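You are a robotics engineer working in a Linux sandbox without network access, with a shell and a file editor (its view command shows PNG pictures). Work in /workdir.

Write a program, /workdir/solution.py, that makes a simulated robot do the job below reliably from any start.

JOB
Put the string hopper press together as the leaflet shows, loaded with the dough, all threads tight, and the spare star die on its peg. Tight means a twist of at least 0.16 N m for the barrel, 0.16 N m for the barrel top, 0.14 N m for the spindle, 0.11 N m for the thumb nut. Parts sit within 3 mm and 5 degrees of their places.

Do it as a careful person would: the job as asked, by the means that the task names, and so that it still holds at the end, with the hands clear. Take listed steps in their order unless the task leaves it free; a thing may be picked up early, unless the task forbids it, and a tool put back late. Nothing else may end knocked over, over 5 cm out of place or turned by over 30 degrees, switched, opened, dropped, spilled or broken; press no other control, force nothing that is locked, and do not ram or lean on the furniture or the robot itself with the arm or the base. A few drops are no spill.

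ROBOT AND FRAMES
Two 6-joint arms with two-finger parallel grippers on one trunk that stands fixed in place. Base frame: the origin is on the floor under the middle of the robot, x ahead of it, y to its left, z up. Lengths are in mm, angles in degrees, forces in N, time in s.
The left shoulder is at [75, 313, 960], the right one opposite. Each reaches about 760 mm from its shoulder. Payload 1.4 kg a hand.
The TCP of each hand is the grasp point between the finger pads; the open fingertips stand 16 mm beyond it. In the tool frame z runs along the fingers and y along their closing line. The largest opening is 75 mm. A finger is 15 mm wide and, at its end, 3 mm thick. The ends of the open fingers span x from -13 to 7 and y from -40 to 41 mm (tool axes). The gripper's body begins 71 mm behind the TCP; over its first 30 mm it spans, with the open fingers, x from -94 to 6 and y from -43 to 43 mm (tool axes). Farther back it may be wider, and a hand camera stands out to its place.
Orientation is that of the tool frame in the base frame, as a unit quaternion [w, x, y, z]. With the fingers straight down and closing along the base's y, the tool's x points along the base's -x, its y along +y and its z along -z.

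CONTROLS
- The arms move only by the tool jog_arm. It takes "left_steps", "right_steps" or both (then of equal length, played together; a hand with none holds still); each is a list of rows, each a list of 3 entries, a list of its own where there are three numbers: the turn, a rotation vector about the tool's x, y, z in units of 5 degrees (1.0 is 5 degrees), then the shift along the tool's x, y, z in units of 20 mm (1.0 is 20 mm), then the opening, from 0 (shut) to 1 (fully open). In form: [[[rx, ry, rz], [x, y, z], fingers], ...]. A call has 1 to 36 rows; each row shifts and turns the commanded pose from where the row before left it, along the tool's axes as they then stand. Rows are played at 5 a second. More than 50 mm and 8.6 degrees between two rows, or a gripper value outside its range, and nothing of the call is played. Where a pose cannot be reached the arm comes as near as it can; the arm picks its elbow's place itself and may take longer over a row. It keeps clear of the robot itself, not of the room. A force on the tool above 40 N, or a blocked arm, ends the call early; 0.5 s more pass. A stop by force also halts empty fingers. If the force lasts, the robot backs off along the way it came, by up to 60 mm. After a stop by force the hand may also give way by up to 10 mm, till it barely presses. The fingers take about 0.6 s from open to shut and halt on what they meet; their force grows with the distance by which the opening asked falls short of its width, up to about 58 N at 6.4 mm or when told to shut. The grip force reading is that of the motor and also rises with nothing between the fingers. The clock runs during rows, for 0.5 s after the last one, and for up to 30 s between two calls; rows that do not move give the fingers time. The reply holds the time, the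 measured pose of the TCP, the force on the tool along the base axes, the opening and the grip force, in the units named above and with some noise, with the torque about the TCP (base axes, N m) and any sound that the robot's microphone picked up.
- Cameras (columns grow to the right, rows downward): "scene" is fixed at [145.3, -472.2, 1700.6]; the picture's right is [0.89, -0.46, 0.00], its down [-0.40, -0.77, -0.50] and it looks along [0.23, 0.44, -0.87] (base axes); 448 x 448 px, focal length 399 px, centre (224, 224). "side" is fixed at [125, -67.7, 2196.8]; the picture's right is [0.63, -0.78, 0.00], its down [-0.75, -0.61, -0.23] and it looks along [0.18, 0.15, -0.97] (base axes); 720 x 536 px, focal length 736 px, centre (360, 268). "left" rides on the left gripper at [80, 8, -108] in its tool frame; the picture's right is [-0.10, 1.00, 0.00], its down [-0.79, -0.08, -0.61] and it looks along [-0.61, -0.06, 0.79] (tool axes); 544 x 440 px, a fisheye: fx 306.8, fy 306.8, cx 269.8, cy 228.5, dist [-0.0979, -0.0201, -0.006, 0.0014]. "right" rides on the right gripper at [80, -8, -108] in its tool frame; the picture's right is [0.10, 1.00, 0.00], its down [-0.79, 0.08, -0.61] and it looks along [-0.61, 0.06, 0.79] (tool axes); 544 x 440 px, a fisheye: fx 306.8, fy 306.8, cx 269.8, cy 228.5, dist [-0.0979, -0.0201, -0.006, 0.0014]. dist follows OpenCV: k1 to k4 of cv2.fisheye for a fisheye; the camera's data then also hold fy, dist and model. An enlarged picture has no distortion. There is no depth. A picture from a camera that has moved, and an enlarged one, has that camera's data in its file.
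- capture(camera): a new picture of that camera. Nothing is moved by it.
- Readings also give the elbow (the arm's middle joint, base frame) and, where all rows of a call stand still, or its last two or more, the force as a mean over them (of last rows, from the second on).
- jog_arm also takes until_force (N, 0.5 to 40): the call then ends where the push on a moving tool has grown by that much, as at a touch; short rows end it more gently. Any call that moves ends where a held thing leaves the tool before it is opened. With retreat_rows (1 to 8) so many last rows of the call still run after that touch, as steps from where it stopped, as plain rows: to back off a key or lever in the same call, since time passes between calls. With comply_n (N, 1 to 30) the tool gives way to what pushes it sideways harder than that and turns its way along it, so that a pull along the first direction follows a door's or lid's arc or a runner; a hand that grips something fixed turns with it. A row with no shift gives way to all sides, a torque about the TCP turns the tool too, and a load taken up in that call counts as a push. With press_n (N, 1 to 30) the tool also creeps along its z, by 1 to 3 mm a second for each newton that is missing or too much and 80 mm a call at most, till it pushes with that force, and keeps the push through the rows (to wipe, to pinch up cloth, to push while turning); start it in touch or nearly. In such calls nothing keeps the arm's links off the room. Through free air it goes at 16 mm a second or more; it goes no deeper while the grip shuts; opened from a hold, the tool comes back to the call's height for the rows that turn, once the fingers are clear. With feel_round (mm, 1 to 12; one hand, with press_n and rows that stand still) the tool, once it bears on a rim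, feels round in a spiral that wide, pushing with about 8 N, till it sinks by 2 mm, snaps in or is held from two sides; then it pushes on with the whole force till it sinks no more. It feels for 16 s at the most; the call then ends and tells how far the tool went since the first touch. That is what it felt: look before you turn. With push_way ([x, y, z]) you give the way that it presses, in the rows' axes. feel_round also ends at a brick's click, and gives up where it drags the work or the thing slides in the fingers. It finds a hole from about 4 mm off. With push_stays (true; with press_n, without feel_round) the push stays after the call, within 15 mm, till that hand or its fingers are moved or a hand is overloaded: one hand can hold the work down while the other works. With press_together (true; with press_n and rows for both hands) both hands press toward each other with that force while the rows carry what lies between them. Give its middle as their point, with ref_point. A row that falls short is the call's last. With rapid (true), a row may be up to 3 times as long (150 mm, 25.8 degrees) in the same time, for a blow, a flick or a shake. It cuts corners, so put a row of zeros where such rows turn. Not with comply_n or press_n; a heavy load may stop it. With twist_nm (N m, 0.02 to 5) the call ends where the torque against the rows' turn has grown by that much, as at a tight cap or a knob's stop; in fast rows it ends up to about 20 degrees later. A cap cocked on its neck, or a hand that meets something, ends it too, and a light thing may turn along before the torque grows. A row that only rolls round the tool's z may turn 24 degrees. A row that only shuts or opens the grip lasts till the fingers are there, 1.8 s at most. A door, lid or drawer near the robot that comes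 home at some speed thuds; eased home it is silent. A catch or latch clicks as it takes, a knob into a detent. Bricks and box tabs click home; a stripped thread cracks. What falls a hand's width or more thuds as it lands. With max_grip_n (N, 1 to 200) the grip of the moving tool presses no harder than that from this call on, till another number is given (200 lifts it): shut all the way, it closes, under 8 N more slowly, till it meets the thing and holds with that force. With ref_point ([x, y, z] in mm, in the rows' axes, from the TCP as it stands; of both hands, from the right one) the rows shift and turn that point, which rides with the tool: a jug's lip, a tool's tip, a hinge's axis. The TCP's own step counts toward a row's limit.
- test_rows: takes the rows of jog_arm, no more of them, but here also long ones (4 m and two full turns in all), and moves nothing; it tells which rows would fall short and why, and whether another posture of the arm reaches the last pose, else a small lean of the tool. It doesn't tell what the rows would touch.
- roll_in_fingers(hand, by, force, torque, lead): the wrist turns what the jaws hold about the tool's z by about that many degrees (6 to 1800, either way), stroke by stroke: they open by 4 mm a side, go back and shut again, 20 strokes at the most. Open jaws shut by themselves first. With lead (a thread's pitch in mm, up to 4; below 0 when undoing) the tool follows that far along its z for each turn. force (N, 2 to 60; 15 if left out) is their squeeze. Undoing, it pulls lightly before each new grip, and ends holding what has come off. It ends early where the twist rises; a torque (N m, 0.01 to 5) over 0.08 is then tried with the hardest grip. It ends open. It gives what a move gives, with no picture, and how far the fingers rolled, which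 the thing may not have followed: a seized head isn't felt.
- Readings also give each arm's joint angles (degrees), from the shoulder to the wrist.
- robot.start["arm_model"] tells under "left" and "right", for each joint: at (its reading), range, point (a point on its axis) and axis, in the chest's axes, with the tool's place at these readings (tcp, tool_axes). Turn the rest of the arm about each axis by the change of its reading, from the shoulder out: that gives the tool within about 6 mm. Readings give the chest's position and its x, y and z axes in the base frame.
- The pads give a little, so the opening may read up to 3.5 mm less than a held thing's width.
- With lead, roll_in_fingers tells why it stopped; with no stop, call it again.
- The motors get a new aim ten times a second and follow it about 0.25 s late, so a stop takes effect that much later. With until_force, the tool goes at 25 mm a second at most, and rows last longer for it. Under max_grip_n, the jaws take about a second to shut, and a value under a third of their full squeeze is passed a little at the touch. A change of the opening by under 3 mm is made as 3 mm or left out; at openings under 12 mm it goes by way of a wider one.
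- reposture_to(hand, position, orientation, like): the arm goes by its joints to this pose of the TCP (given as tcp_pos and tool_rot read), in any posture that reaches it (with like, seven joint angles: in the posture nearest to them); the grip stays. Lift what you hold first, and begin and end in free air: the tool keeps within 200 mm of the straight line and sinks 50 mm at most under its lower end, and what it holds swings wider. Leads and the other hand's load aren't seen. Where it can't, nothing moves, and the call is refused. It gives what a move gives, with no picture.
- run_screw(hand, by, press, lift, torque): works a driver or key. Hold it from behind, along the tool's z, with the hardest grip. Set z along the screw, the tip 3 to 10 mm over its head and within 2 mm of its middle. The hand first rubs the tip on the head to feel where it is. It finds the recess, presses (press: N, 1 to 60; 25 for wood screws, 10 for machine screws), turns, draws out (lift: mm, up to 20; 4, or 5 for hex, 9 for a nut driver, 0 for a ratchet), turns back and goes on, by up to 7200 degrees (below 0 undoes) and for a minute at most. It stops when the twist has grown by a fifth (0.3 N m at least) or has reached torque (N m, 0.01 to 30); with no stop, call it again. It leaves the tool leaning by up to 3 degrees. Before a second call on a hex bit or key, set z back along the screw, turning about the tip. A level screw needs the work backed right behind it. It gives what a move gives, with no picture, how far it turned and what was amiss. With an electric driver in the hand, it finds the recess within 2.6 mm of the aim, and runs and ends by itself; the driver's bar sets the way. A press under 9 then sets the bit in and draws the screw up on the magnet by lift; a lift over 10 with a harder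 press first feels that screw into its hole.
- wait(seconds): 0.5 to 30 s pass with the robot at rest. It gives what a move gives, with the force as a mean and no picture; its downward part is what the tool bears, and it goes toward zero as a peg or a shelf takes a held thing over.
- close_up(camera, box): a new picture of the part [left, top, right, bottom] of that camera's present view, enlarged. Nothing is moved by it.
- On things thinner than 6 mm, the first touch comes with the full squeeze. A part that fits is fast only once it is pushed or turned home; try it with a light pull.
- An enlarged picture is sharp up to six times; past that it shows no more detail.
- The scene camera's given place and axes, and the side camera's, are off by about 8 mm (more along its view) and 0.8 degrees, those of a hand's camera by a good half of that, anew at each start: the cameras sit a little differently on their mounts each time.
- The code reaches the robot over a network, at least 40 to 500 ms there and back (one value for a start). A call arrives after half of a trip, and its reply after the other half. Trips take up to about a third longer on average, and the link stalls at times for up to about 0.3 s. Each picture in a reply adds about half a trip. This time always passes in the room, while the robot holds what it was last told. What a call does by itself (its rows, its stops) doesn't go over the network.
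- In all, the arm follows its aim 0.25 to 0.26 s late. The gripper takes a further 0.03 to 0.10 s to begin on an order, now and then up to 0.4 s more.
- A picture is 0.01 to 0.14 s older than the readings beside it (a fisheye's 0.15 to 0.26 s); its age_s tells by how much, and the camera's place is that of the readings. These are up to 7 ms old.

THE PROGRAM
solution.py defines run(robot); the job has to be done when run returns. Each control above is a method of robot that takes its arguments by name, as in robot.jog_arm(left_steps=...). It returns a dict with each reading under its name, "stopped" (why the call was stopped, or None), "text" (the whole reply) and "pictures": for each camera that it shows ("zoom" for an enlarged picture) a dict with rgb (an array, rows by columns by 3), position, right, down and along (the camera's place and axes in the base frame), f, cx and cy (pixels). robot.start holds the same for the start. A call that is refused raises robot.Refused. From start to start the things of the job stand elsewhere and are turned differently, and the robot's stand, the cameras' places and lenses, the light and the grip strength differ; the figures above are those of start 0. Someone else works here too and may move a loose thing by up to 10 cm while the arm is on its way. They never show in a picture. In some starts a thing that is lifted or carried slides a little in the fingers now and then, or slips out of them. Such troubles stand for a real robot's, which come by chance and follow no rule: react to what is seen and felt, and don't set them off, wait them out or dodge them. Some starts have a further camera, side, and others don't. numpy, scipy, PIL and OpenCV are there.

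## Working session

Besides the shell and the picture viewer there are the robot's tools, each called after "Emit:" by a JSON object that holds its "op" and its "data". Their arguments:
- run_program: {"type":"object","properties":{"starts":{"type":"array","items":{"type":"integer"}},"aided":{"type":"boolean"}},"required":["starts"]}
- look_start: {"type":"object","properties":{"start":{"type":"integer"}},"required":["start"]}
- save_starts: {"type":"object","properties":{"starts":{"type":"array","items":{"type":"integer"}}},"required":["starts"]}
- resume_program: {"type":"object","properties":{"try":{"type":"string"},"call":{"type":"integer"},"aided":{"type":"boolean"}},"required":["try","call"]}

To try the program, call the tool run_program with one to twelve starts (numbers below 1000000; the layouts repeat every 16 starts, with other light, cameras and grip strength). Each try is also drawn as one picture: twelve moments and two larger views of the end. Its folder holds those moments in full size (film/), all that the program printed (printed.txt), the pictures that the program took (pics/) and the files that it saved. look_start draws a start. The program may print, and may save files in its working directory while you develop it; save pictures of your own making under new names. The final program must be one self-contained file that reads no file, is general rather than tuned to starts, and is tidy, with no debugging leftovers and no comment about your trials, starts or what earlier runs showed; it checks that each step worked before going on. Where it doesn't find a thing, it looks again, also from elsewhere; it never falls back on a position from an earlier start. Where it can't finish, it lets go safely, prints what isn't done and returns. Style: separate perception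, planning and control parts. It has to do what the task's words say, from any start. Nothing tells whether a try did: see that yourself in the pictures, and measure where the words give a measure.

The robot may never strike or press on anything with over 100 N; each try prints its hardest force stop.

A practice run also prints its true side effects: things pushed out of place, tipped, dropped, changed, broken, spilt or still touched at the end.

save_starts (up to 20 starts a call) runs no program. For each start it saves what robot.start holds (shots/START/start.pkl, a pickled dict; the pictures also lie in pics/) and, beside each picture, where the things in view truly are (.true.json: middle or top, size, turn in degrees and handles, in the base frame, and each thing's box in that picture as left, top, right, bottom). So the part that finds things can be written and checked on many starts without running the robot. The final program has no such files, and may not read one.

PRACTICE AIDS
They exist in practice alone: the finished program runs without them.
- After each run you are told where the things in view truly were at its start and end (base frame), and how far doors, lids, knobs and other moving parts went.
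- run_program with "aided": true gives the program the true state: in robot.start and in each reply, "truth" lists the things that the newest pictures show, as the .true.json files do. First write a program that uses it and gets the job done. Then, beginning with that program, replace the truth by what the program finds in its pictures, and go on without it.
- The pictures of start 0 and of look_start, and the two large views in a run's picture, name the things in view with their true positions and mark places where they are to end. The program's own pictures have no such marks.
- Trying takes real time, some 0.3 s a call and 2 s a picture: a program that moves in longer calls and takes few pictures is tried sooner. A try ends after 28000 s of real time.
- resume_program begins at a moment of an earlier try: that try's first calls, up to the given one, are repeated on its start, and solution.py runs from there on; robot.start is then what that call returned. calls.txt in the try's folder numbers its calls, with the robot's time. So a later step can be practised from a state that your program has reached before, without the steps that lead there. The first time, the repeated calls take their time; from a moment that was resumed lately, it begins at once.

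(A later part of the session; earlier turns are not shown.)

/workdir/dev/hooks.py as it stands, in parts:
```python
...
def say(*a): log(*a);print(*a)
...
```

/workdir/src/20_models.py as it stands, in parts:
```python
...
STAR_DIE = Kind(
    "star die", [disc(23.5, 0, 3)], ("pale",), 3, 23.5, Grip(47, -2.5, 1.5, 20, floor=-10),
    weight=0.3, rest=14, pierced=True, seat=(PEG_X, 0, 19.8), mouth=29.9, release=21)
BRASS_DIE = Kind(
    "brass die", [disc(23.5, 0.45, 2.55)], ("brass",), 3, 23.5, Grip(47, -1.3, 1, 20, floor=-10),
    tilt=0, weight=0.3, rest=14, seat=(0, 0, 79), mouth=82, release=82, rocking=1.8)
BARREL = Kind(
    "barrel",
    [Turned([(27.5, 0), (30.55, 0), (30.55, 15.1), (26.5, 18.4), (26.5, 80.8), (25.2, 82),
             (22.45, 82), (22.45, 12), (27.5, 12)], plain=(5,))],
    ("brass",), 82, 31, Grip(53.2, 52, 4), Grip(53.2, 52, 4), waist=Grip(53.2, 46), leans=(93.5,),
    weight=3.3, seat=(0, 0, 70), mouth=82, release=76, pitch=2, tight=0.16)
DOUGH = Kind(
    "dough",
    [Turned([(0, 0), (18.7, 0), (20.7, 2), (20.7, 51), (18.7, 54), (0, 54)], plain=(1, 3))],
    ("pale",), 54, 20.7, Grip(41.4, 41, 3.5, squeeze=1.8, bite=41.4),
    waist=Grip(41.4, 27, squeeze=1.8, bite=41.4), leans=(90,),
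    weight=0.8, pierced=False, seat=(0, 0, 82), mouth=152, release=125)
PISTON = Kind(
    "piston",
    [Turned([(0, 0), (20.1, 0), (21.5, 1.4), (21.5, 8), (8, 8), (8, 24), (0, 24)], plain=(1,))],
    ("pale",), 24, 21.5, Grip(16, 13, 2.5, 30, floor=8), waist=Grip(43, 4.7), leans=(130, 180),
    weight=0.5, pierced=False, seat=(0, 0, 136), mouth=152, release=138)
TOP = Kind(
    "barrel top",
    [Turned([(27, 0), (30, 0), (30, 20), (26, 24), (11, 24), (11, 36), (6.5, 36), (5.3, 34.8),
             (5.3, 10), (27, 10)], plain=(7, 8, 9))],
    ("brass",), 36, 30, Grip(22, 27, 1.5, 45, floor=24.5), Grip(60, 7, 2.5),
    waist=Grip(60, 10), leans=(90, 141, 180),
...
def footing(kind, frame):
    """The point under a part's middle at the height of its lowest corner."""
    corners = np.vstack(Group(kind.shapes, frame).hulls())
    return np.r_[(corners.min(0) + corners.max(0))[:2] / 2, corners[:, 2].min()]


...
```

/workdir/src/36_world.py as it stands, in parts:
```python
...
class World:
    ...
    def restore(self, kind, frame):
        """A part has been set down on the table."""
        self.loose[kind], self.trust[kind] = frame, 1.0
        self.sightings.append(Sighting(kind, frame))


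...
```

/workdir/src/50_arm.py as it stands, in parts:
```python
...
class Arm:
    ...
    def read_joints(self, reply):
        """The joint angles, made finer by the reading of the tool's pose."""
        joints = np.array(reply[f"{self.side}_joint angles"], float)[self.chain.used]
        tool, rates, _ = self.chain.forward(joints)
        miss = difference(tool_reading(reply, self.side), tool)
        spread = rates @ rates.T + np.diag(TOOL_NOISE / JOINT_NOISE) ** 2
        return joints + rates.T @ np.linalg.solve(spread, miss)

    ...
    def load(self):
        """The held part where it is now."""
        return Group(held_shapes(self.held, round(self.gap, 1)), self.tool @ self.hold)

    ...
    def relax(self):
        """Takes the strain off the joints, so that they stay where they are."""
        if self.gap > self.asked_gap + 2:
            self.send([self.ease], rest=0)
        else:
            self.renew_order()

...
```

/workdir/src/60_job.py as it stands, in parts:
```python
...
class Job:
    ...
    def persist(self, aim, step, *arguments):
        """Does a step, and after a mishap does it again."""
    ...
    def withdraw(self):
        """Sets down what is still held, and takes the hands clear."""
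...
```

```bash
cd /workdir; sed -n 301,600p src/60_job.py; 
```

```text
            way = -UP if falling else arm.sinking(arm.hold[:3, 3])[0]
            return carrying_pose(arm, self.over_seat(kind, mouth) - way * (level - mouth), yaw)

        if abs(self.level(arm) - mouth - above) > 3:
            self.slide(arm, goal(mouth + above + 1))
        for _ in range(5):
            arm.settle(goal(mouth + above), arm.hold[:3, 3], across=2.5, height=1.8, rounds=6)
            level = max(self.level(arm), mouth + 1)
            arm.settle(goal(level), arm.hold[:3, 3], 0.75 * kind.play, 3, 3, rounds=8)
            self.see_press(arm, around(self.over_seat(kind, mouth), 50), slide=0)
            miss = arm.miss(goal(self.level(arm)), arm.hold[:3, 3])
            if norm(miss[:2]) < kind.play or (self.level(arm) < mouth - 1 and not falling):
                return True
        return False

    def enter(self, arm, yaw, mouth, depth):
        """Lowers the part by some depth into or over a mouth, again and again till it goes."""
        kind = arm.held
        for turn in (0, 0, 4, -4, 8, -8):
            self.line_up(arm, yaw + turn, mouth)
            check(arm.sink(self.level(arm) - mouth + depth + 1.5))
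            self.see_press(arm, around(self.over_seat(kind, mouth), 50), slide=0)
            if self.level(arm) < mouth - 0.45 * depth:
                return
            check(arm.sink(-4))
        raise Trouble(f"the {kind.name} does not go in")

    def put_in(self, arm, yaw):
        """Takes the part from over its mouth down to where it is let go or its thread begins."""
        kind = arm.held
        if kind is BRASS_DIE:
            # The fingers cannot follow it into its recess, so it falls the last little way.
            over_tips = (arm.load().position - apply(arm.tool, FINGERTIP))[2]
            if not self.line_up(arm, yaw, kind.mouth + max(over_tips, 0), 2.5, falling=True):
                raise Trouble(f"the {kind.name} does not come to rest over its recess")
            return
        self.enter(arm, yaw, kind.mouth, min(kind.mouth - kind.release, 6))
        if kind is HANDLE:
            self.enter(arm, yaw, SQUARE_MOUTH, SQUARE_MOUTH - kind.release)
        elif self.level(arm) > kind.release + 2.5:
            point = self.over_seat(kind, kind.release)
            self.slide(arm, carrying_pose(arm, point, hand_yaw(arm.tool)), speed=6)

    def place(self, arm):
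        """Puts the held part in, starts its thread if it has one, and lets go."""
        self.put_in(arm, self.bring(arm))
        self.count_in(arm, self.start_thread(arm) if arm.held.pitch else 0.0)
        self.let_go(arm)

    def count_in(self, arm, advance=0.0):
        """Counts the held part as in its seat, or as this far down its thread."""
        kind = arm.held
        level = kind.release - advance if kind.pitch else kind.seat[2]
        facing = yaw_of(inverse(self.world.stand) @ arm.load().pose)
        self.world.fitted[kind] = upright(*kind.seat[:2], level, facing)

    def confirm(self, arm, kind):
        """Looks whether a part that was let go lies in its seat, from other sides if in doubt."""
        world, point, places = self.world, self.over_seat(kind, kind.release), []
        for turn in (None, 30, -30):
            with suppress(Trouble):
                if turn:
                    self.travel(arm, vantage(world, arm, point, 240, turn, below=6))
                place, seated = world.find_in_seat(self.see_press(arm, around(point, 60), kind), kind)
                if seated:
                    return
                places.append(place)
        if not places:
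            raise Trouble("the press is not to be seen")
        world.unseat(kind, next((place for place in places if place is not None), None))
        raise Trouble(f"the {kind.name} is not in its seat")

    # Threads

    def turn(self, arm, aim, angle, pitch=0.0, push=0.0, **options):
        """Turns the hand about the press's axis, from the pose it aims at, along a thread.

        Returns the new aim and the angle that was turned, which is less after a stop.
        """
        def screwed(by):
            return shifted(turned(aim, UP * by, self.world.stand[:3, 3]), UP * by * pitch / 360)

        angles = np.linspace(0, angle, 2 + int(abs(angle) / 8))
        if arm.swing([screwed(by) for by in angles], push, **options):
            angle = angle / 2 + wrap(hand_yaw(arm.tool) - hand_yaw(aim) - angle / 2)
        return screwed(angle), angle

    def start_thread(self, arm):
        """Gives the held part its first stroke. Returns how far down that takes it."""
        kind = arm.held
        aim = carrying_pose(arm, self.over_seat(kind, kind.release), hand_yaw(arm.tool))
        stroke = max(stroke_range(self.world, arm, aim)[0], -LONGEST_STROKE)
        angle = self.turn(arm, aim, stroke, kind.pitch, SCREW_PUSH, twist_nm=0.15)[1]
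        if not arm.feels() or angle > 0.5 * stroke:
            raise Trouble(f"the {kind.name} does not take its thread")
        arm.relax()
        return -angle * kind.pitch / 360

    def grip_point(self, kind):
        return apply(self.world.stand @ self.world.fitted[kind], UP * kind.twirl.height)

    def see_thread(self, arm, kind):
        view = self.see_press(arm, around(self.grip_point(kind) - UP * 20, 60), kind)
        if not self.world.fix_height(view, kind):
            raise Trouble(f"the {kind.name} is not to be seen on its thread")

    def wind(self, arm, kind, yaw, tilt):
        """Turns the open hand round a part on its thread to a bearing."""
        tip = self.grip_point(kind) + UP * 3 * (kind is NUT)
        now = hand_yaw(arm.tool), hand_tilt(arm.tool)
        straight = outward(arm, tip)
        change = np.array([wrap(yaw - straight) - wrap(now[0] - straight), tilt - now[1]])
        shares = np.linspace(0, 1, 2 + int(norm(change) / 8))
        check(arm.swing([hand_pose(tip, *(now + share * change)) for share in shares]))

    def grip_anew(self, arm, kind, yaw, tilt, look):
        """Winds the open hand back and grips a part on its thread."""
        arm.relax()
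        self.wind(arm, kind, yaw, tilt)
        if look:
            self.see_thread(arm, kind)
        arm.settle(hand_pose(self.grip_point(kind), yaw, tilt), FINGERTIP, across=2.5,
                   height=kind.twirl.leeway + 1, lean=3, rounds=4)
        if not arm.close(kind.twirl):
            raise Trouble(f"the fingers did not close on the {kind.name}")

    def tighten(self, arm, kind, stroke, idle):
        """Turns on in small steps till the twist is firm, or as firm as grip and stand allow.

        idle is what the twist reads in free turning. Tells if the part is tight.
        """
        aim, twists = arm.tool, [0.0]
        while stroke < 0:
            aim, angle = self.turn(arm, aim, -4 if twists[-1] < 0.06 else -2, kind.pitch)
            stroke -= min(angle, -1)
            twists.append(arm.twist - idle)
            reached = np.convolve(twists, (0.5, 0.5), "valid")
            yielding = len(reached) > 8 and reached[-6:].max() < reached[:-6].max() + 0.02
            if reached[-1] > FIRM_TWIST or (yielding and reached.max() > 1.3 * kind.tight):
                self.turn(arm, aim, 1.5, kind.pitch)
                return True
        return False

    def run_down(self, arm, kind, running, tightening):
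        """Turns a part down its thread stroke by stroke, and tightens it.

        Each of the two kinds of stroke has a tilt and two end bearings.
        """
        frame, idle = self.world.fitted[kind], []
        for count in range(60):
            left = (frame[2, 3] - kind.seat[2]) * 360 / kind.pitch - LAST_STRETCH
            tilt, low, high = running if left > 10 else tightening
            if left <= 10:
                high = min(high, (low + high) / 2 + 40)
            self.grip_anew(arm, kind, high, tilt, look=count % 4 == 3)
            tight = False
            if left > 10:
                stroke = max(low - high, -left)
                angle = self.turn(arm, arm.tool, stroke, kind.pitch, twist_nm=0.15)[1]
                frame[2, 3] += angle * kind.pitch / 360
                if angle == stroke:
                    idle.append(arm.twist)
            else:
                tight = self.tighten(arm, kind, low - high, np.median(idle or [0.08]))
            arm.set_gap(kind.twirl.width + 14)
            if tight:
                frame[2, 3] = kind.seat[2]
                return
        raise Trouble(f"the {kind.name} does not get tight")

    def screw_home(self, kind):
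        """Screws a part that has taken its thread home with the nearer arm."""
        world, arm, hover = self.world, self.nearer_arm(), hover_height(kind, kind.twirl)
        running, tightening = (plan_strokes(world, arm, self.grip_point(kind), wanted, hover)
                               for wanted in (180, 60))
        stance = outward(arm, self.grip_point(kind)), running[0]
        self.make_room(arm)
        arm.asked_gap = kind.twirl.opening
        self.travel(arm, reach(arm, backed(hand_pose(self.grip_point(kind), *stance), hover)))
        self.see_thread(arm, kind)
        self.slide(arm, hand_pose(self.grip_point(kind) + UP * 2, *stance))
        self.run_down(arm, kind, running, tightening)
        self.wind(arm, kind, *stance)
        self.back_out(arm, 20)
        self.confirm(arm, kind)
        if kind is SPINDLE:
            world.fix_square(arm.look(around(self.over_seat(kind, HANDLE.seat[2]), 25)))
        with suppress(Trouble):
            self.back_out(arm, hover - 15)

    # The job as a whole

    def step_back(self, arm):
        """Brings the hand into free air after a mishap. A part that is still held stays so."""
        if arm in self.parked:
            return
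        arm.relax()
        if arm.held and not arm.feels():
            if norm((arm.load().position - self.over_seat(arm.held, 0))[:2]) < 15:
                self.count_in(arm)      # it may have fallen in, which the next attempt checks
            arm.held = None
        with suppress(Trouble):
            if arm.held:
                arm.mishaps += 1
                rise = np.clip(arm.held.mouth + 10 - self.level(arm), 5, 50)
                self.slide(arm, shifted(arm.tool, UP * rise), whole=False)
            else:
                arm.set_gap(max(arm.asked_gap, arm.gap + 10))
                self.back_out(arm)

    def persist(self, aim, step, *arguments):
        """Does a step, and after a mishap does it again."""
        for attempt in range(1, ATTEMPTS + 1):
            try:
                return step(*arguments)
            except (Trouble, self.robot.Refused) as trouble:
                print(f"Attempt {attempt} {aim} failed: {trouble}.")
                self.step_back(self.working)
        raise Trouble(f"it was not possible {aim}")

    def get_hold_of(self, kind):
        """Returns the arm that holds a part. After two mishaps the part is taken anew.

        A part that has fallen over is first set up again.
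        """
        world, arms = self.world, self.arms.values()
        if self.working.mishaps > 1:
            self.put_back(self.working)
        for _ in range(5):
            if self.working.held:
                return self.working
            if kind not in world.loose:
                self.locate(kind)
            grasp = plan_grasp(world, arms, kind)
            if grasp:
                self.take(kind, *grasp)
            else:
                grasp, release = plan_righting(world, arms, kind)
                self.take(kind, *grasp)
                self.working.source = release
                self.put_back(self.working)
        raise Trouble(f"the {kind.name} does not stay upright")

    def fit(self, kind):
        """Fits one part, going on from wherever a mishap has left it."""
        placed = kind in self.world.fitted
        if not placed:
            self.place(self.get_hold_of(kind))
        if placed or not kind.pitch:
            self.confirm(self.working, kind)
        if kind.pitch:
            self.screw_home(kind)

    def withdraw(self):
        """Sets down what is still held, and takes the hands clear."""
        with suppress(Trouble):
            self.persist("to set a part down", self.put_back, self.working)
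        for arm in (self.working, *self.arms.values()):
            with suppress(Trouble):
                self.persist("to take a hand clear", self.park, arm)


def run(robot):
    job, open_parts = Job(robot), list(PARTS)
    try:
        job.prepare()
        job.draw_stand_near()
        while open_parts:
            job.world.tried.clear()
            job.persist(f"to fit the {open_parts[0].name}", job.fit, open_parts[0])
            del open_parts[0]
        print("The press is together, and the star die is on its peg.")
    except Trouble as trouble:
        print(f"Stopped: {trouble}. Not done:", ", ".join(kind.name for kind in open_parts))
    job.withdraw()
```

```bash
cd /workdir; cat dev/hooks.py dev/full.py dev/res.sh dev/build.sh dev/t3.py dev/core.py dev/looks.py; ls runs/055_start35 | head -50
```

```text
# ---------------- dev hooks (never part of the final program)
import pickle,time,os,traceback,json
RAW=open('raw.log','w',buffering=1)
np.set_printoptions(precision=2,suppress=True,linewidth=170)
LOG=open('dev.log','w',buffering=1);CALLS=[0];PIC=[0];T0=time.time();LAST={};SAVE_RAW=False
def log(*a): print('[%d]'%CALLS[0],*a,file=LOG)
def say(*a): log(*a);print(*a)
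class Counting:
    def __init__(s,robot): s._r=robot;s.start=robot.start;s.Refused=robot.Refused
    def __getattr__(s,n):
        f=getattr(s._r,n)
        def g(**k):
            r=f(**k);CALLS[0]+=1;LAST[n]=r
            for t in r.get('truth',[]) if isinstance(r.get('truth'),list) else []: LAST['T'+t['name']]=t
            extra=[l for l in r['text'].split('\n') if not l.startswith(('clock','left_','right_','chest','left joints','right joints','truth'))]
            if n not in('capture','close_up') and (r.get('stopped') or extra): log('TEXT',n,r.get('stopped'),extra)
            return r
        return g
def overlay(view,bodies):
    im=view.rgb[...,::-1].copy()
    for b in bodies:
        o=Outline(view,b,[x for x in [*view.screens,*bodies] if x is not b])
        if len(o)<1: continue
        _,px,n=o.place();way,w=o.offsets(3)
        for p,a,b in zip(px,way,w):
            cv2.circle(im,tuple(np.round(p*16).astype(int)),12,(255,255,0) if b>0 and abs(a)<1.5 else (255,0,255),-1,cv2.LINE_AA,4)
    return im[::-1,::-1].copy()
_fit=fit_edges
def fit_edges(view,expected,spread,obstacles=(),slide=0.0,reach=8.0,start=None):
    r=_fit(view,expected,spread,obstacles,slide,reach,start)
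    import sys
    who=sys._getframe(1).f_code.co_name
    if who=='fit': who=sys._getframe(2).f_code.co_name
    if who!='search':
        if not hasattr(view,'n'): view.n=CALLS[0];view.drawn=[]
        view.drawn=[d for d in view.drawn if d[0]!=who]+[(who,Group(expected.shapes,r.pose))]
        sc=view.screens;view.screens=sc[:1];im=overlay(view,[d[1] for d in view.drawn]);view.screens=sc
        cv2.imwrite('v%04d.jpg'%view.n,im.astype(np.uint8),[1,92])
        log('fit',who,'sup %.2f'%r.support,'d',difference(r.pose,expected.pose),'sd',np.diag(r.covariance)**.5)
    return r
_note=Arm.note
def note(s,reply):
    j0=s.joints;_note(s,reply);import sys
    f=sys._getframe(2);who=f.f_code.co_name+'<'+f.f_back.f_code.co_name
    if sys._getframe(1).f_code.co_name=='look':
        who='LOOK'
    log(s.side[0],who,'t%.0f'%reply['clock'],'tip',apply(s.tool,FINGERTIP).round(1),'lag',s.order-s.ease,'mv',s.joints-j0,'gap',s.gap,reply[s.side+'_grip_force'],'f',np.array(reply.get(s.side+'_mean force',reply[s.side+'_contact_force'])).round(1),'m',reply[s.side+'_moment'])
    RAW.write(json.dumps([CALLS[0],s.side,who,reply[s.side+'_joint angles'],reply[s.side+'_tcp_pos'],reply[s.side+'_tool_rot'],s.order.round(3).tolist(),s.joints.round(3).tolist()])+'\n')
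Arm.note=note
KINDS={k.name:k for k in (STAND,*PARTS)}
ARMKEYS=('grip','first_hold','mount','joints','order','gap','asked_gap','play','hold','lens','source','mishaps')
def dump(job,name):
    w=job.world;r=w.reckoner
    d=dict(calls=CALLS[0],homes={k.name:v for k,v in w.homes.items()},sightings=[(x.kind.name,x.pose,x.score) for x in w.sightings],trust={k.name:v for k,v in w.trust.items()},working=job.working.side,middle=job.middle,parked=[a.side for a in job.parked],rk=(r.errors,r.covariance,r.stand),fitted={k.name:v for k,v in w.fitted.items()},loose={k.name:v for k,v in w.loose.items()},bare=w.bare,
      arms={h:({k:(a.grip and vars(a.grip)) if k=='grip' else getattr(a,k) for k in ARMKEYS},a.held and a.held.name) for h,a in job.arms.items()},start={k:v for k,v in job.robot.start.items() if k!='truth'})
    pickle.dump(d,open(name+'.pkl','wb'));log('CHECKPOINT',name,CALLS[0],'real %.0fs'%(time.time()-T0))
def restore(robot,path):
    d=pickle.load(open(path,'rb'));robot=Counting(robot);robot.start=d['start'];job=Job(robot);w=job.world;r=w.reckoner;CALLS[0]=d['calls']
    r.errors,r.covariance,r.stand=d['rk'];w.fitted={KINDS[k]:v for k,v in d['fitted'].items()};w.loose={KINDS[k]:v for k,v in d['loose'].items()};w.bare=d['bare']
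    w.trust={k:d.get('trust',{}).get(k.name,.6) for k in PARTS}
    w.sightings=[Sighting(KINDS[k],p,c) for k,p,c in d.get('sightings',())]
    job.working=job.arms[d.get('working','right')];job.middle=d.get('middle',0);job.parked={job.arms[s] for s in d.get('parked',())}
    for h,(a,held) in d['arms'].items():
        for k,v in a.items():
            if k in ARMKEYS: setattr(job.arms[h],k,v)
        job.arms[h].held=held and KINDS[held];job.arms[h].grip=Grip(**a['grip']) if a.get('grip') else held and KINDS[held].grip
    w.homes={KINDS[k]:v for k,v in d.get('homes',{}).items()}
    return job
TRUE={'stand':'press stand','dough':'dough roll'}
def true(kind):
    t=LAST.get('T'+TRUE.get(kind.name,kind.name));return t and (t['centre'],t['foot_top_z'],t['yaw'],t['tilt'])
def guarded(f):
    def run(robot):
        try: f(robot)
        except Exception: say(*[f"{f.name}:{f.lineno}" for f in traceback.extract_tb(__import__("sys").exc_info()[2])],traceback.format_exc().splitlines()[-1][:200])
    return run
def rel(kind):
    t=true(kind);s=true(STAND)
    if not t or not s: return 'no truth'
    ring=np.array(s[0][:2])+25*heading(s[2])[:2];seat=ring+kind.seat[0]*heading(s[2])[:2]
    return 'off %s z %d yaw %d tilt %d stand %s %d'%((np.array(t[0][:2])-seat).round(),t[1][0]-720,wrap(t[2]-s[2]),t[3],ring.round(),s[2])
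_look=Arm.look;_place=Arm.place_view;JOB=[];RECS=open('looks.pkl','wb')
def record(s,v):
    if not JOB: return
    w=JOB[0].world
    pickle.dump(dict(n=CALLS[0],side=s.side,f=v.f,centre=v.centre,position=list(v.read),pose=v.pose,tool=s.tool,gap=s.gap,held=s.held and s.held.name,hold=s.hold,stand=w.stand,
      fitted={k.name:x for k,x in w.fitted.items()},loose={k.name:x for k,x in w.loose.items()},truth={k[1:]:t for k,t in LAST.items() if k[0]=='T'}),RECS);RECS.flush()
_vinit=View.__init__
def vinit(s,picture,frame=None): _vinit(s,picture,frame);s.read=picture['position']
View.__init__=vinit
def place(s,v): _place(s,v);record(s,v);return v
Arm.place_view=place
_jinit=Job.__init__
def jinit(s,robot): _jinit(s,robot);JOB[:]=[s]
Job.__init__=jinit
def watch(name):
    f=getattr(Job,name)
    def g(s,*a,**k):
        kind=next((x for x in a if isinstance(x,Kind)),None) or next((x.held for x in a if isinstance(x,Arm)),None)
        try: r=f(s,*a,**k)
        except Trouble as t:
            log('TROUBLE',name,kind and kind.name,t,kind and true(kind));raise
        log('WATCH',name,kind and kind.name,'est z %.1f'%s.world.fitted[kind][2,3] if kind in s.world.fitted else '',kind and rel(kind),r if isinstance(r,(bool,float)) else '')
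        if name in('fit','prepare','draw_stand_near','take','place'): dump(s,'cp%04d_%s_%s'%(CALLS[0],name,kind.name.split()[-1] if kind else ''))
        return r
    setattr(Job,name,g)
for _n in ('prepare','draw_stand_near','locate','take','bring','put_in','start_thread','place','confirm','see_thread','tighten','screw_home','fit','step_back','put_back','drag_stand','learn_arm'): watch(_n)
_fp=World.find_parts
def fp(s,v,u=None):
    _fp(s,v,u);log('CLAIMS',*['%s %.2f(%d)'%(k.name,s.trust[k],norm(f[:2,3]-true(k)[0][:2]) if true(k) else -1) for k,f in s.loose.items()])
World.find_parts=fp
_ex=World.examine
def ex(s,v,k,u=None):
    _ex(s,v,k,u);f=s.loose.get(k)
    log('CLAIMS examine',k.name,f is not None and '%.2f lean %d bearing %d at %s'%(s.trust[k],norm(lean_of(f)),bearing(f[:3,2]),footing(k,f).round()),true(k))
    if f is not None: cv2.imwrite('v%04d.jpg'%CALLS[0],overlay(v,[Group(k.shapes,f)]))
World.examine=ex
_run=run
@guarded
def run(robot):
    _run(Counting(robot));say('calls',CALLS[0],'real %.0fs'%(time.time()-T0))
#!/bin/bash
# usage: dev/res.sh runs/X/cpNNNN_....pkl [last part word]  -> solution.py goes on from that checkpoint
cat > /workdir/dev/res_driver.py <<P
@guarded
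def run(robot):
    job=restore(robot,'/workdir/$1');last='$2'
    todo=[k for k in PARTS if k not in job.world.fitted]
    if '_place_' in '$1': todo=[list(job.world.fitted)[-1]]+todo
    try:
        if '_prepare_' in '$1': job.draw_stand_near()
        for k in todo:
            job.world.tried.clear();job.persist('to fit the '+k.name,job.fit,k)
            if last and k.name.endswith(last): break
    except (Trouble,robot.Refused) as t: say('Stopped',t)
    job.withdraw();say('calls',CALLS[0])
P
/workdir/dev/build.sh dev/res_driver.py
#!/bin/bash
cd /workdir; cat src/*.py dev/hooks.py "$1" > solution.py; python3 -m py_compile solution.py
from core import *
d=pickle.load(open('/workdir/runs/014_start11/prep.pkl','rb'))
KINDS={k.name:k for k in (STAND,*PARTS)}
class R: start=d['start']
job=Job(R);w=job.world;r=w.reckoner;r.errors,r.covariance,r.stand=d['rk'];w.bare=d['bare'];w.loose={KINDS[k]:v for k,v in d['loose'].items()}
for h in SIDES:
  for k,v in d['arms'][h][0].items(): k in ('mount','joints','order','play') and setattr(job.arms[h],k,v)
print(w.stand[:3,3]);sh=plan_drag(w,job.arms);print(sh);print([norm((a.foot-w.stand[:3,3])[:2]) for a in job.arms.values()])
for k in PARTS:
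    t=time.time()
    try:
        a,tilt,yaw=plan_grasp(w,job.arms.values(),k);c,y=plan_seating(w,a,k,tilt);print(k.name,a.side,tilt,round(yaw),'seat',round(c,1),round(y-outward(a,w.stand[:3,3])),'%.1fs'%(time.time()-t),end=' ')
    except Trouble as e: print(e)
    w.fitted[k]=pose(k.seat);del w.loose[k]
    if k.pitch:
        print([(h,np.round(plan_strokes(w,job.arms[h],job.grip_point(k)+UP*6,x,hover_height(k,k.twirl)))) for h in SIDES for x in (180,60)],end='')
    print()
import glob,os,sys,pickle,json,time
_d=os.path.dirname(os.path.abspath(__file__))
for _f in sorted(glob.glob(_d+'/../src/*.py')): exec(compile(open(_f).read(),_f,'exec'))
np.set_printoptions(precision=2,suppress=True,linewidth=170)
from mont import mont
def overlay(view,bodies,scale=1,flip=True):
    im=cv2.resize(view.rgb[...,::-1],None,fx=scale,fy=scale,interpolation=cv2.INTER_CUBIC)
    for b in bodies:
        o=Outline(view,b,[x for x in [*view.screens,*bodies] if x is not b])
        if len(o)<1: continue
        _,px,n=o.place();way,w=o.offsets(3)
        for p,a,b in zip(px,way,w):
            cv2.circle(im,tuple(np.round(((p+0.5)*scale-0.5)*16).astype(int)),int(16*0.9),(255,255,0) if b>0 and abs(a)<1.5 else (255,0,255),-1,cv2.LINE_AA,4)
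    return im[::-1,::-1].copy() if flip else im
def tool_of(r,h):
    q=r[h+'_tool_rot'];return pose(r[h+'_tcp_pos'],Rotation.from_quat([*q[1:],q[0]]).as_matrix())
TRUE={'stand':'press stand','dough':'dough roll'}
from core import *
from scipy.spatial import cKDTree
KINDS={k.name:k for k in (STAND,*PARTS)}
def looks(run,first=False):
    run=sorted(glob.glob('/workdir/runs/%s*'%run))[0];f=open(run+'/looks.pkl','rb');R={}
    while True:
        try: r=pickle.load(f)
        except EOFError: break
        if not(first and r['n'] in R): R[r['n']]=r
    J=[(p,json.load(open(p))) for p in sorted(glob.glob(run+'/pics/*.json')) if 'true' not in p]
    for r in R.values():
        for p,j in J:
            if np.allclose(j['position'],r['position'],atol=.01) and abs(j['f']-r['f'])<.01 and abs(j['cx']-.5-r['centre'][0])<.01: r['file']=p
    return R
def view_of(r):
    j=json.load(open(r['file']));j['rgb']=cv2.imread(r['file'][:-4]+'png')[...,::-1].copy()
    v=View(j,r['pose'].copy());v.screens=[Group(hand_shapes(r['gap']),r['tool'])];return v
def press_of(r,skip=()):
    return Group([*STAND.shapes,*[Group(KINDS[k].shapes,x) for k,x in r['fitted'].items() if k not in skip]],r['stand'])
def shapefit(make,params,free,items,reaches=(6,4,3,2,2,2),sig=1.5):
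    """items: [view, pose, spread(6), obstacles]; make(params,i)->shapes"""
    p0=dict(params);n=len(free);priors=[it[1].copy() for it in items]
    for reach in reaches:
        N=n+6*len(items);H=np.zeros((N,N));g=np.zeros(N);sup=[]
        for i,k in enumerate(free):H[i,i]+=sig**-2;g[i]+=(p0[k]-params[k])/sig**2
        for vi,(v,P,spread,obst) in enumerate(items):
            body=Group(make(params,vi),P);o=Outline(v,body,[*v.screens,*obst]);sup.append(o.support(1.2))
            pts,px,nr=o.place();way,w=o.offsets(reach)
            grad=np.stack([((v.project(pts+0.05*a)-px)*nr).sum(1) for a in np.eye(3)],1)/0.05
            J=np.zeros((len(pts),N));s=slice(n+6*vi,n+6*vi+6);J[:,s]=np.c_[grad,np.radians(np.cross(pts-body.position,grad))]
            step=max(5/v.scale(body.position),0.5)
            for i,k in enumerate(free):
                Q=dict(params);Q[k]+=1e-4;B=Group(make(Q,vi),P).edges(v.eye,step)[0];d,j=cKDTree(B).query(pts)
                J[:,i]=((B[j]-pts)/1e-4*(d<1e-2)[:,None]*grad).sum(1)
            wt=w/(1+(3*way/reach)**2)**2/1.2**2
            H+=J.T@(J*wt[:,None]);g+=J.T@(way*wt)
            W=np.diag(1/np.square(np.array(spread,float)));H[s,s]+=W;g[s]+=W@difference(priors[vi],P)
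        d=np.linalg.solve(H,g);C=np.linalg.inv(H)
        for i,k in enumerate(free):params[k]+=d[i]
        for vi,it in enumerate(items):it[1]=nudged(it[1],d[n+6*vi:n+6*vi+6])
    print(' '.join(f'{k}={params[k]:.2f}({C[i,i]**.5:.2f})' for i,k in enumerate(free)),'\n  support',np.array(sup))
    ims=[overlay(v,[Group(make(params,i),P),*obst]) for i,(v,P,_,obst) in enumerate(items)]
    cv2.imwrite('/tmp/m.jpg',np.hstack([cv2.resize(im,(544,544)) if im.shape[0]!=544 else im for im in ims[:3]]))
calls.txt
cp0068_prepare_.pkl
cp0105_draw_stand_near_.pkl
cp0114_take_die.pkl
cp0132_place_die.pkl
cp0133_fit_die.pkl
cp0145_take_die.pkl
cp0156_place_die.pkl
cp0157_fit_die.pkl
cp0169_take_barrel.pkl
cp0357_place_barrel.pkl
cp0436_fit_barrel.pkl
cp0447_take_dough.pkl
cp0471_take_dough.pkl
cp0509_place_dough.pkl
cp0510_fit_dough.pkl
cp0524_take_piston.pkl
cp0542_take_piston.pkl
cp0575_place_piston.pkl
cp0576_fit_piston.pkl
cp0591_take_top.pkl
dev.log
film
film.png
looks.pkl
pics
printed.txt
raw.log
solution.py
v0000.jpg
v0005.jpg
v0006.jpg
v0007.jpg
v0010.jpg
v0013.jpg
v0016.jpg
v0019.jpg
v0022.jpg
v0033.jpg
v0034.jpg
v0035.jpg
v0038.jpg
v0041.jpg
v0044.jpg
v0047.jpg
v0050.jpg
v0073.jpg
v0090.jpg
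v0091.jpg
v0094.jpg
```

```bash
cd /workdir; sed -i 's/a,tilt,yaw=plan_grasp/a,yaw,tilt=plan_grasp/' dev/t3.py; cd dev; python3 t3.py; cd ..; grep "WATCH\|TROUBLE\|TEXT" runs/055_start35/dev.log | grep -v "reposture_to None\|see_thread\|WATCH fit\|WATCH screw\|WATCH place" | cut -c1-170 | head -80; sed -n 585,605p runs/055_start35/calls.txt | cut -c1-150
```

```text
[418.36 124.06 717.76]
None
[399.13389707544565, 555.1418686139951]
star die left 10 24 seat 6.0 -87 0.3s 
brass die left 0 8 seat 2.8 0 0.1s 
barrel left 35 -34 seat 0.0 60 1.0s [('left', array([  10., -131.,   84.])), ('left', array([  10., -131.,   84.])), ('right', array([ 35., -10., 110.])), ('right', array([25., 10., 90.]))]
dough left 10 21 seat 0.0 0 0.0s 
piston left 10 -45 seat 3.9 0 1.4s 
barrel top left 10 9 seat 0.0 60 0.0s [('left', array([  10., -131.,   84.])), ('left', array([  10., -131.,   84.])), ('right', array([ 45., -15., 115.])), ('right', array([30.,  5., 95.]))]
spindle right 45 17 seat 5.0 20 0.9s [('left', array([  10., -116.,   64.])), ('left', array([  10., -116.,   64.])), ('right', array([ 45.,  -5., 105.])), ('right', array([35., 15., 85.]))]
cross handle left 35 273 seat 3.7 323 0.9s 
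thumb nut left 25 -52 seat 0.0 60 0.9s [('left', array([ 20., -96.,  44.])), ('left', array([ 15., -86.,  34.])), ('right', array([45.,  5., 95.])), ('right', array([40., 10., 90.]))]
[22] WATCH learn_arm None  None 
[50] WATCH learn_arm None  None 
[68] WATCH prepare None  None 
[85] TEXT jog_arm stopped in row 3 (left hand): the held thing left the tool; the commanded pose is now the measured one ['stopped in row 3 (left hand): the held thing le
[91] WATCH drag_stand None  None 
[105] WATCH drag_stand None  None 
[105] WATCH draw_stand_near None  None 
[114] WATCH take star die  off [ 96. 295.] z 31 yaw -39 tilt 0 stand [453.   8.] -47 
[117] WATCH bring star die  off [2. 3.] z 42 yaw -81 tilt 0 stand [453.   8.] -47 -30.659646676860916
[130] WATCH put_in star die  off [-0.  0.] z 21 yaw -82 tilt 1 stand [453.   8.] -47 
[133] WATCH confirm star die est z 19.8 off [-0.  0.] z 20 yaw -82 tilt 0 stand [453.   8.] -47 
[145] WATCH take brass die  off [ 41. 255.] z 31 yaw -39 tilt 1 stand [453.   8.] -47 
[148] WATCH bring brass die  off [-0.  2.] z 95 yaw -70 tilt 0 stand [453.   8.] -47 -32.70899230414511
[154] WATCH put_in brass die  off [-0.  0.] z 85 yaw -70 tilt 0 stand [453.   8.] -47 
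[157] WATCH confirm brass die est z 79.0 off [-0.  0.] z 79 yaw -70 tilt 0 stand [453.   8.] -47 
[169] WATCH take barrel  off [ 131. -167.] z 15 yaw -40 tilt 1 stand [453.   8.] -47 
[172] WATCH bring barrel  off [ 3. -6.] z 99 yaw 18 tilt 2 stand [453.   8.] -47 78.08053985349744
[353] WATCH put_in barrel  off [-0. -1.] z 78 yaw 28 tilt 1 stand [453.   8.] -47 
[355] WATCH start_thread barrel  off [-0.  0.] z 76 yaw -91 tilt 0 stand [453.   8.] -47 0.6520300987859446
[431] WATCH tighten barrel est z 69.4 off [-0.  0.] z 70 yaw 27 tilt 0 stand [453.   8.] -47 True
[435] WATCH confirm barrel est z 70.0 off [-0.  0.] z 70 yaw 27 tilt 0 stand [453.   8.] -47 
[447] WATCH take dough  off [109. 271.] z 17 yaw -33 tilt 1 stand [453.   8.] -47 
[449] TEXT jog_arm stopped in row 7 (left hand): the held thing left the tool; the commanded pose is now the measured one ['stopped in row 7 (left hand): the held thing l
[450] TROUBLE bring dough a move was stopped: stopped in row 7 (left hand): the held thing left the tool; the commanded pose is now the measured one ([575.0, 278.0, 751.0
[450] TROUBLE place dough a move was stopped: stopped in row 7 (left hand): the held thing left the tool; the commanded pose is now the measured one ([575.0, 278.0, 751.0
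[450] TROUBLE fit dough a move was stopped: stopped in row 7 (left hand): the held thing left the tool; the commanded pose is now the measured one ([575.0, 278.0, 751.0],
[453] WATCH step_back dough  off [122. 270.] z 4 yaw -35 tilt 0 stand [453.   8.] -47 
[456] WATCH locate dough  off [122. 270.] z 4 yaw -35 tilt 0 stand [453.   8.] -47 
[471] WATCH take dough  off [120. 270.] z 16 yaw -36 tilt 1 stand [453.   8.] -47 
[474] WATCH bring dough  off [-4.  3.] z 163 yaw -43 tilt 0 stand [453.   8.] -47 -32.971516768161344
[507] WATCH put_in dough  off [-0.  1.] z 118 yaw -46 tilt 1 stand [453.   8.] -47 
[510] WATCH confirm dough est z 82.0 off [-0. -1.] z 82 yaw -44 tilt 0 stand [453.   8.] -47 
[524] WATCH take piston  off [ -22. -173.] z 19 yaw -40 tilt 1 stand [453.   8.] -47 
[526] TEXT jog_arm stopped in row 6 (right hand): the held thing left the tool; the commanded pose is now the measured one ['stopped in row 6 (right hand): the held thing
[527] TROUBLE bring piston a move was stopped: stopped in row 6 (right hand): the held thing left the tool; the commanded pose is now the measured one ([439.0, -158.0, 73
[527] TROUBLE place piston a move was stopped: stopped in row 6 (right hand): the held thing left the tool; the commanded pose is now the measured one ([439.0, -158.0, 73
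[527] TROUBLE fit piston a move was stopped: stopped in row 6 (right hand): the held thing left the tool; the commanded pose is now the measured one ([439.0, -158.0, 736.
[530] WATCH step_back piston  off [ -14. -166.] z 4 yaw -40 tilt 0 stand [453.   8.] -47 
[533] WATCH locate piston  off [ -14. -166.] z 4 yaw -40 tilt 0 stand [453.   8.] -47 
[542] WATCH take piston  off [ -19. -167.] z 17 yaw -40 tilt 1 stand [453.   8.] -47 
[545] WATCH bring piston  off [-1.  1.] z 173 yaw -53 tilt 1 stand [453.   8.] -47 38.03474595132788
[573] WATCH put_in piston  off [ 1. -1.] z 136 yaw -53 tilt 0 stand [453.   8.] -47 
[576] WATCH confirm piston est z 136.0 off [-0. -1.] z 136 yaw -53 tilt 0 stand [453.   8.] -47 
[591] WATCH take barrel top  off [195. 287.] z 13 yaw 5 tilt 1 stand [453.   8.] -47 
[593] TEXT jog_arm stopped in row 8 (left hand): the held thing left the tool; the commanded pose is now the measured one ['heard: thud', 'stopped in row 8 (left hand): t
[594] TROUBLE bring barrel top a move was stopped: stopped in row 8 (left hand): the held thing left the tool; the commanded pose is now the measured one ([612.0, 247.0, 
[594] TROUBLE place barrel top a move was stopped: stopped in row 8 (left hand): the held thing left the tool; the commanded pose is now the measured one ([612.0, 247.0, 
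[594] TROUBLE fit barrel top a move was stopped: stopped in row 8 (left hand): the held thing left the tool; the commanded pose is now the measured one ([612.0, 247.0, 74
[597] WATCH step_back barrel top  off [159. 239.] z -14 yaw 79 tilt 143 stand [453.   8.] -47 
[629] WATCH locate barrel top  off [159. 239.] z -14 yaw 79 tilt 143 stand [453.   8.] -47 
[634] TROUBLE take barrel top the barrel top is not where it was ([612.0, 247.0, 744.0], [706.0, 783.0], 32.0, 143)
[634] TROUBLE fit barrel top the barrel top is not where it was ([612.0, 247.0, 744.0], [706.0, 783.0], 32.0, 143)
[637] WATCH step_back None  None 
[669] TROUBLE locate barrel top the barrel top is not to be seen ([612.0, 247.0, 744.0], [706.0, 783.0], 32.0, 143)
[669] TROUBLE fit barrel top the barrel top is not to be seen ([612.0, 247.0, 744.0], [706.0, 783.0], 32.0, 143)
[672] WATCH step_back None  None 
[706] TROUBLE locate barrel top the barrel top is not to be seen ([612.0, 247.0, 744.0], [706.0, 783.0], 32.0, 143)
[706] TROUBLE fit barrel top the barrel top is not to be seen ([612.0, 247.0, 744.0], [706.0, 783.0], 32.0, 143)
[709] WATCH step_back None  None 
[743] WATCH locate barrel top  off [159. 239.] z -14 yaw 79 tilt 143 stand [453.   8.] -47 
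[748] TROUBLE take barrel top the barrel top is not where it was ([612.0, 247.0, 744.0], [706.0, 783.0], 32.0, 143)
[748] TROUBLE fit barrel top the barrel top is not where it was ([612.0, 247.0, 744.0], [706.0, 783.0], 32.0, 143)
[751] WATCH step_back None  None 
[783] TROUBLE locate barrel top the barrel top is not to be seen ([612.0, 247.0, 744.0], [706.0, 783.0], 32.0, 143)
[783] TROUBLE fit barrel top the barrel top is not to be seen ([612.0, 247.0, 744.0], [706.0, 783.0], 32.0, 143)
[786] WATCH step_back None  None 
[786] WATCH put_back None  None 
585 851.0 s jog_arm
586 852.1 s jog_arm
587 853.1 s jog_arm
588 854.0 s reposture_to
589 854.1 s close_up
590 856.4 s jog_arm
591 858.3 s jog_arm
592 859.1 s jog_arm
593 862.4 s jog_arm
594 863.2 s reposture_to
595 864.1 s reposture_to
596 865.7 s jog_arm
597 867.8 s jog_arm
598 868.8 s reposture_to
599 871.1 s jog_arm
600 871.2 s capture
601 872.6 s reposture_to
602 875.0 s jog_arm
603 875.1 s capture
604 876.7 s reposture_to
605 879.8 s jog_arm
```

```bash
cd /workdir; cat > dev/x60.py <<'P'
@guarded
def run(robot):
    real=robot.start
    job=restore(robot,'/workdir/runs/055_start35/cp0591_take_top.pkl');CALLS[0]=597
    w=job.world
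    for k in (STAR_DIE,BRASS_DIE,BARREL,DOUGH,PISTON,TOP):
        import glob
        d=pickle.load(open('/workdir/runs/055_start35/cp0105_draw_stand_near_.pkl','rb'))
        w.homes[k]=footing(k,d['loose'][k.name])
    for a in job.arms.values():
        a.held=None;a.joints=a.read_joints(real);a.order=a.joints.copy();a.gap=a.asked_gap=min(real[a.side+'_finger_gap'],75);a.relax()
    try:
        job.persist('to fit the top',job.fit,TOP)
    except (Trouble,robot.Refused) as t: say('Stopped',t)
    job.withdraw();say('calls',CALLS[0])
P
dev/build.sh dev/x60.py
```

```text
(no output)
```

Emit:
{"op": "resume_program", "data": {"try": "055_start35", "call": 597, "aided": true}}

```text
start 35: the program ran to its end; ended at 2996 s after 1090 calls; force stops 0; side effects: none; picture: runs/056_start35/film.png
truly, at the start (base frame, mm): press stand middle [533.0, 50.0, 761.0], turned -33.0 degrees; brass die middle [496.0, 263.0, 735.0], turned -86.0 degrees; star die middle [488.0, 367.0, 735.0], turned -86.0 degrees; dough roll middle [564.0, 280.0, 751.0], turned -79.0 degrees; piston middle [434.0, -164.0, 736.0], turned -88.0 degrees; cross handle middle [511.0, -210.0, 731.0], turned -88.0 degrees; barrel middle [589.0, -157.0, 765.0], turned -88.0 degrees; barrel top middle [652.0, 296.0, 742.0], turned -42.0 degrees; spindle middle [594.0, -262.0, 769.0], turned -88.0 degrees; thumb nut middle [439.0, -269.0, 736.0], turned -88.0 degrees; parts tray middle [512.0, -220.0, 733.0], turned -88.0 degrees; yellow t-shirt middle [582.0, 650.0, 742.0], its own corners (two of the hem, then the upper outer ends) [[531.0, 626.0, 723.0], [586.0, 656.0, 722.0], [615.0, 588.0, 721.0], [538.0, 765.0, 721.0]], the middle of its top edge [628.0, 685.0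, 722.0], 22% lying open; parts tray middle [556.0, 328.0, 727.0], turned -86.0 degrees
truly, at the end (base frame, mm): press stand middle [436.0, 26.0, 761.0], turned -47.0 degrees; brass die middle [453.0, 8.0, 800.0], turned -117.0 degrees; star die middle [392.0, 73.0, 741.0], turned -129.0 degrees; dough roll middle [453.0, 7.0, 829.0], turned -91.0 degrees; piston middle [453.0, 7.0, 868.0], turned -100.0 degrees; cross handle middle [511.0, -210.0, 731.0], turned -88.0 degrees; barrel middle [453.0, 8.0, 831.0], turned -20.0 degrees; barrel top middle [416.0, -143.0, 744.0], turned 169.0 degrees; spindle middle [594.0, -262.0, 769.0], turned -88.0 degrees; thumb nut middle [439.0, -269.0, 736.0], turned -88.0 degrees; parts tray middle [556.0, 328.0, 727.0], turned -86.0 degrees; parts tray middle [512.0, -220.0, 733.0], turned -88.0 degrees; yellow t-shirt middle [582.0, 650.0, 742.0], its own corners (two of the hem, then the upper outer ends) [[531.0, 626.0, 723.0], [586.0, 656.0, 722.0], [615.0, 588.0, 721.0], [538.0, 765.0, 721.0]], the middle of its top edge [628.0, 685.0, 722.0], 22% lying open
Attempt 1 to fit the top failed: the barrel top is not where it was.
Attempt 2 to fit the top failed: the barrel top does not stay upright.
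Attempt 3 to fit the top failed: the barrel top is not where it was.
Attempt 4 to fit the top failed: the barrel top is not where it was.
Attempt 5 to fit the top failed: the barrel top is not where it was.
Attempt 6 to fit the top failed: the barrel top is not where it was.
Attempt 7 to fit the top failed: a pose is out of reach.
Attempt 8 to fit the top failed: the barrel top does not stay upright.
Attempt 9 to fit the top failed: the barrel top does not stay upright.
Attempt 10 to fit the top failed: the barrel top does not stay upright.
Stopped it was not possible to fit the top
calls 1687
```

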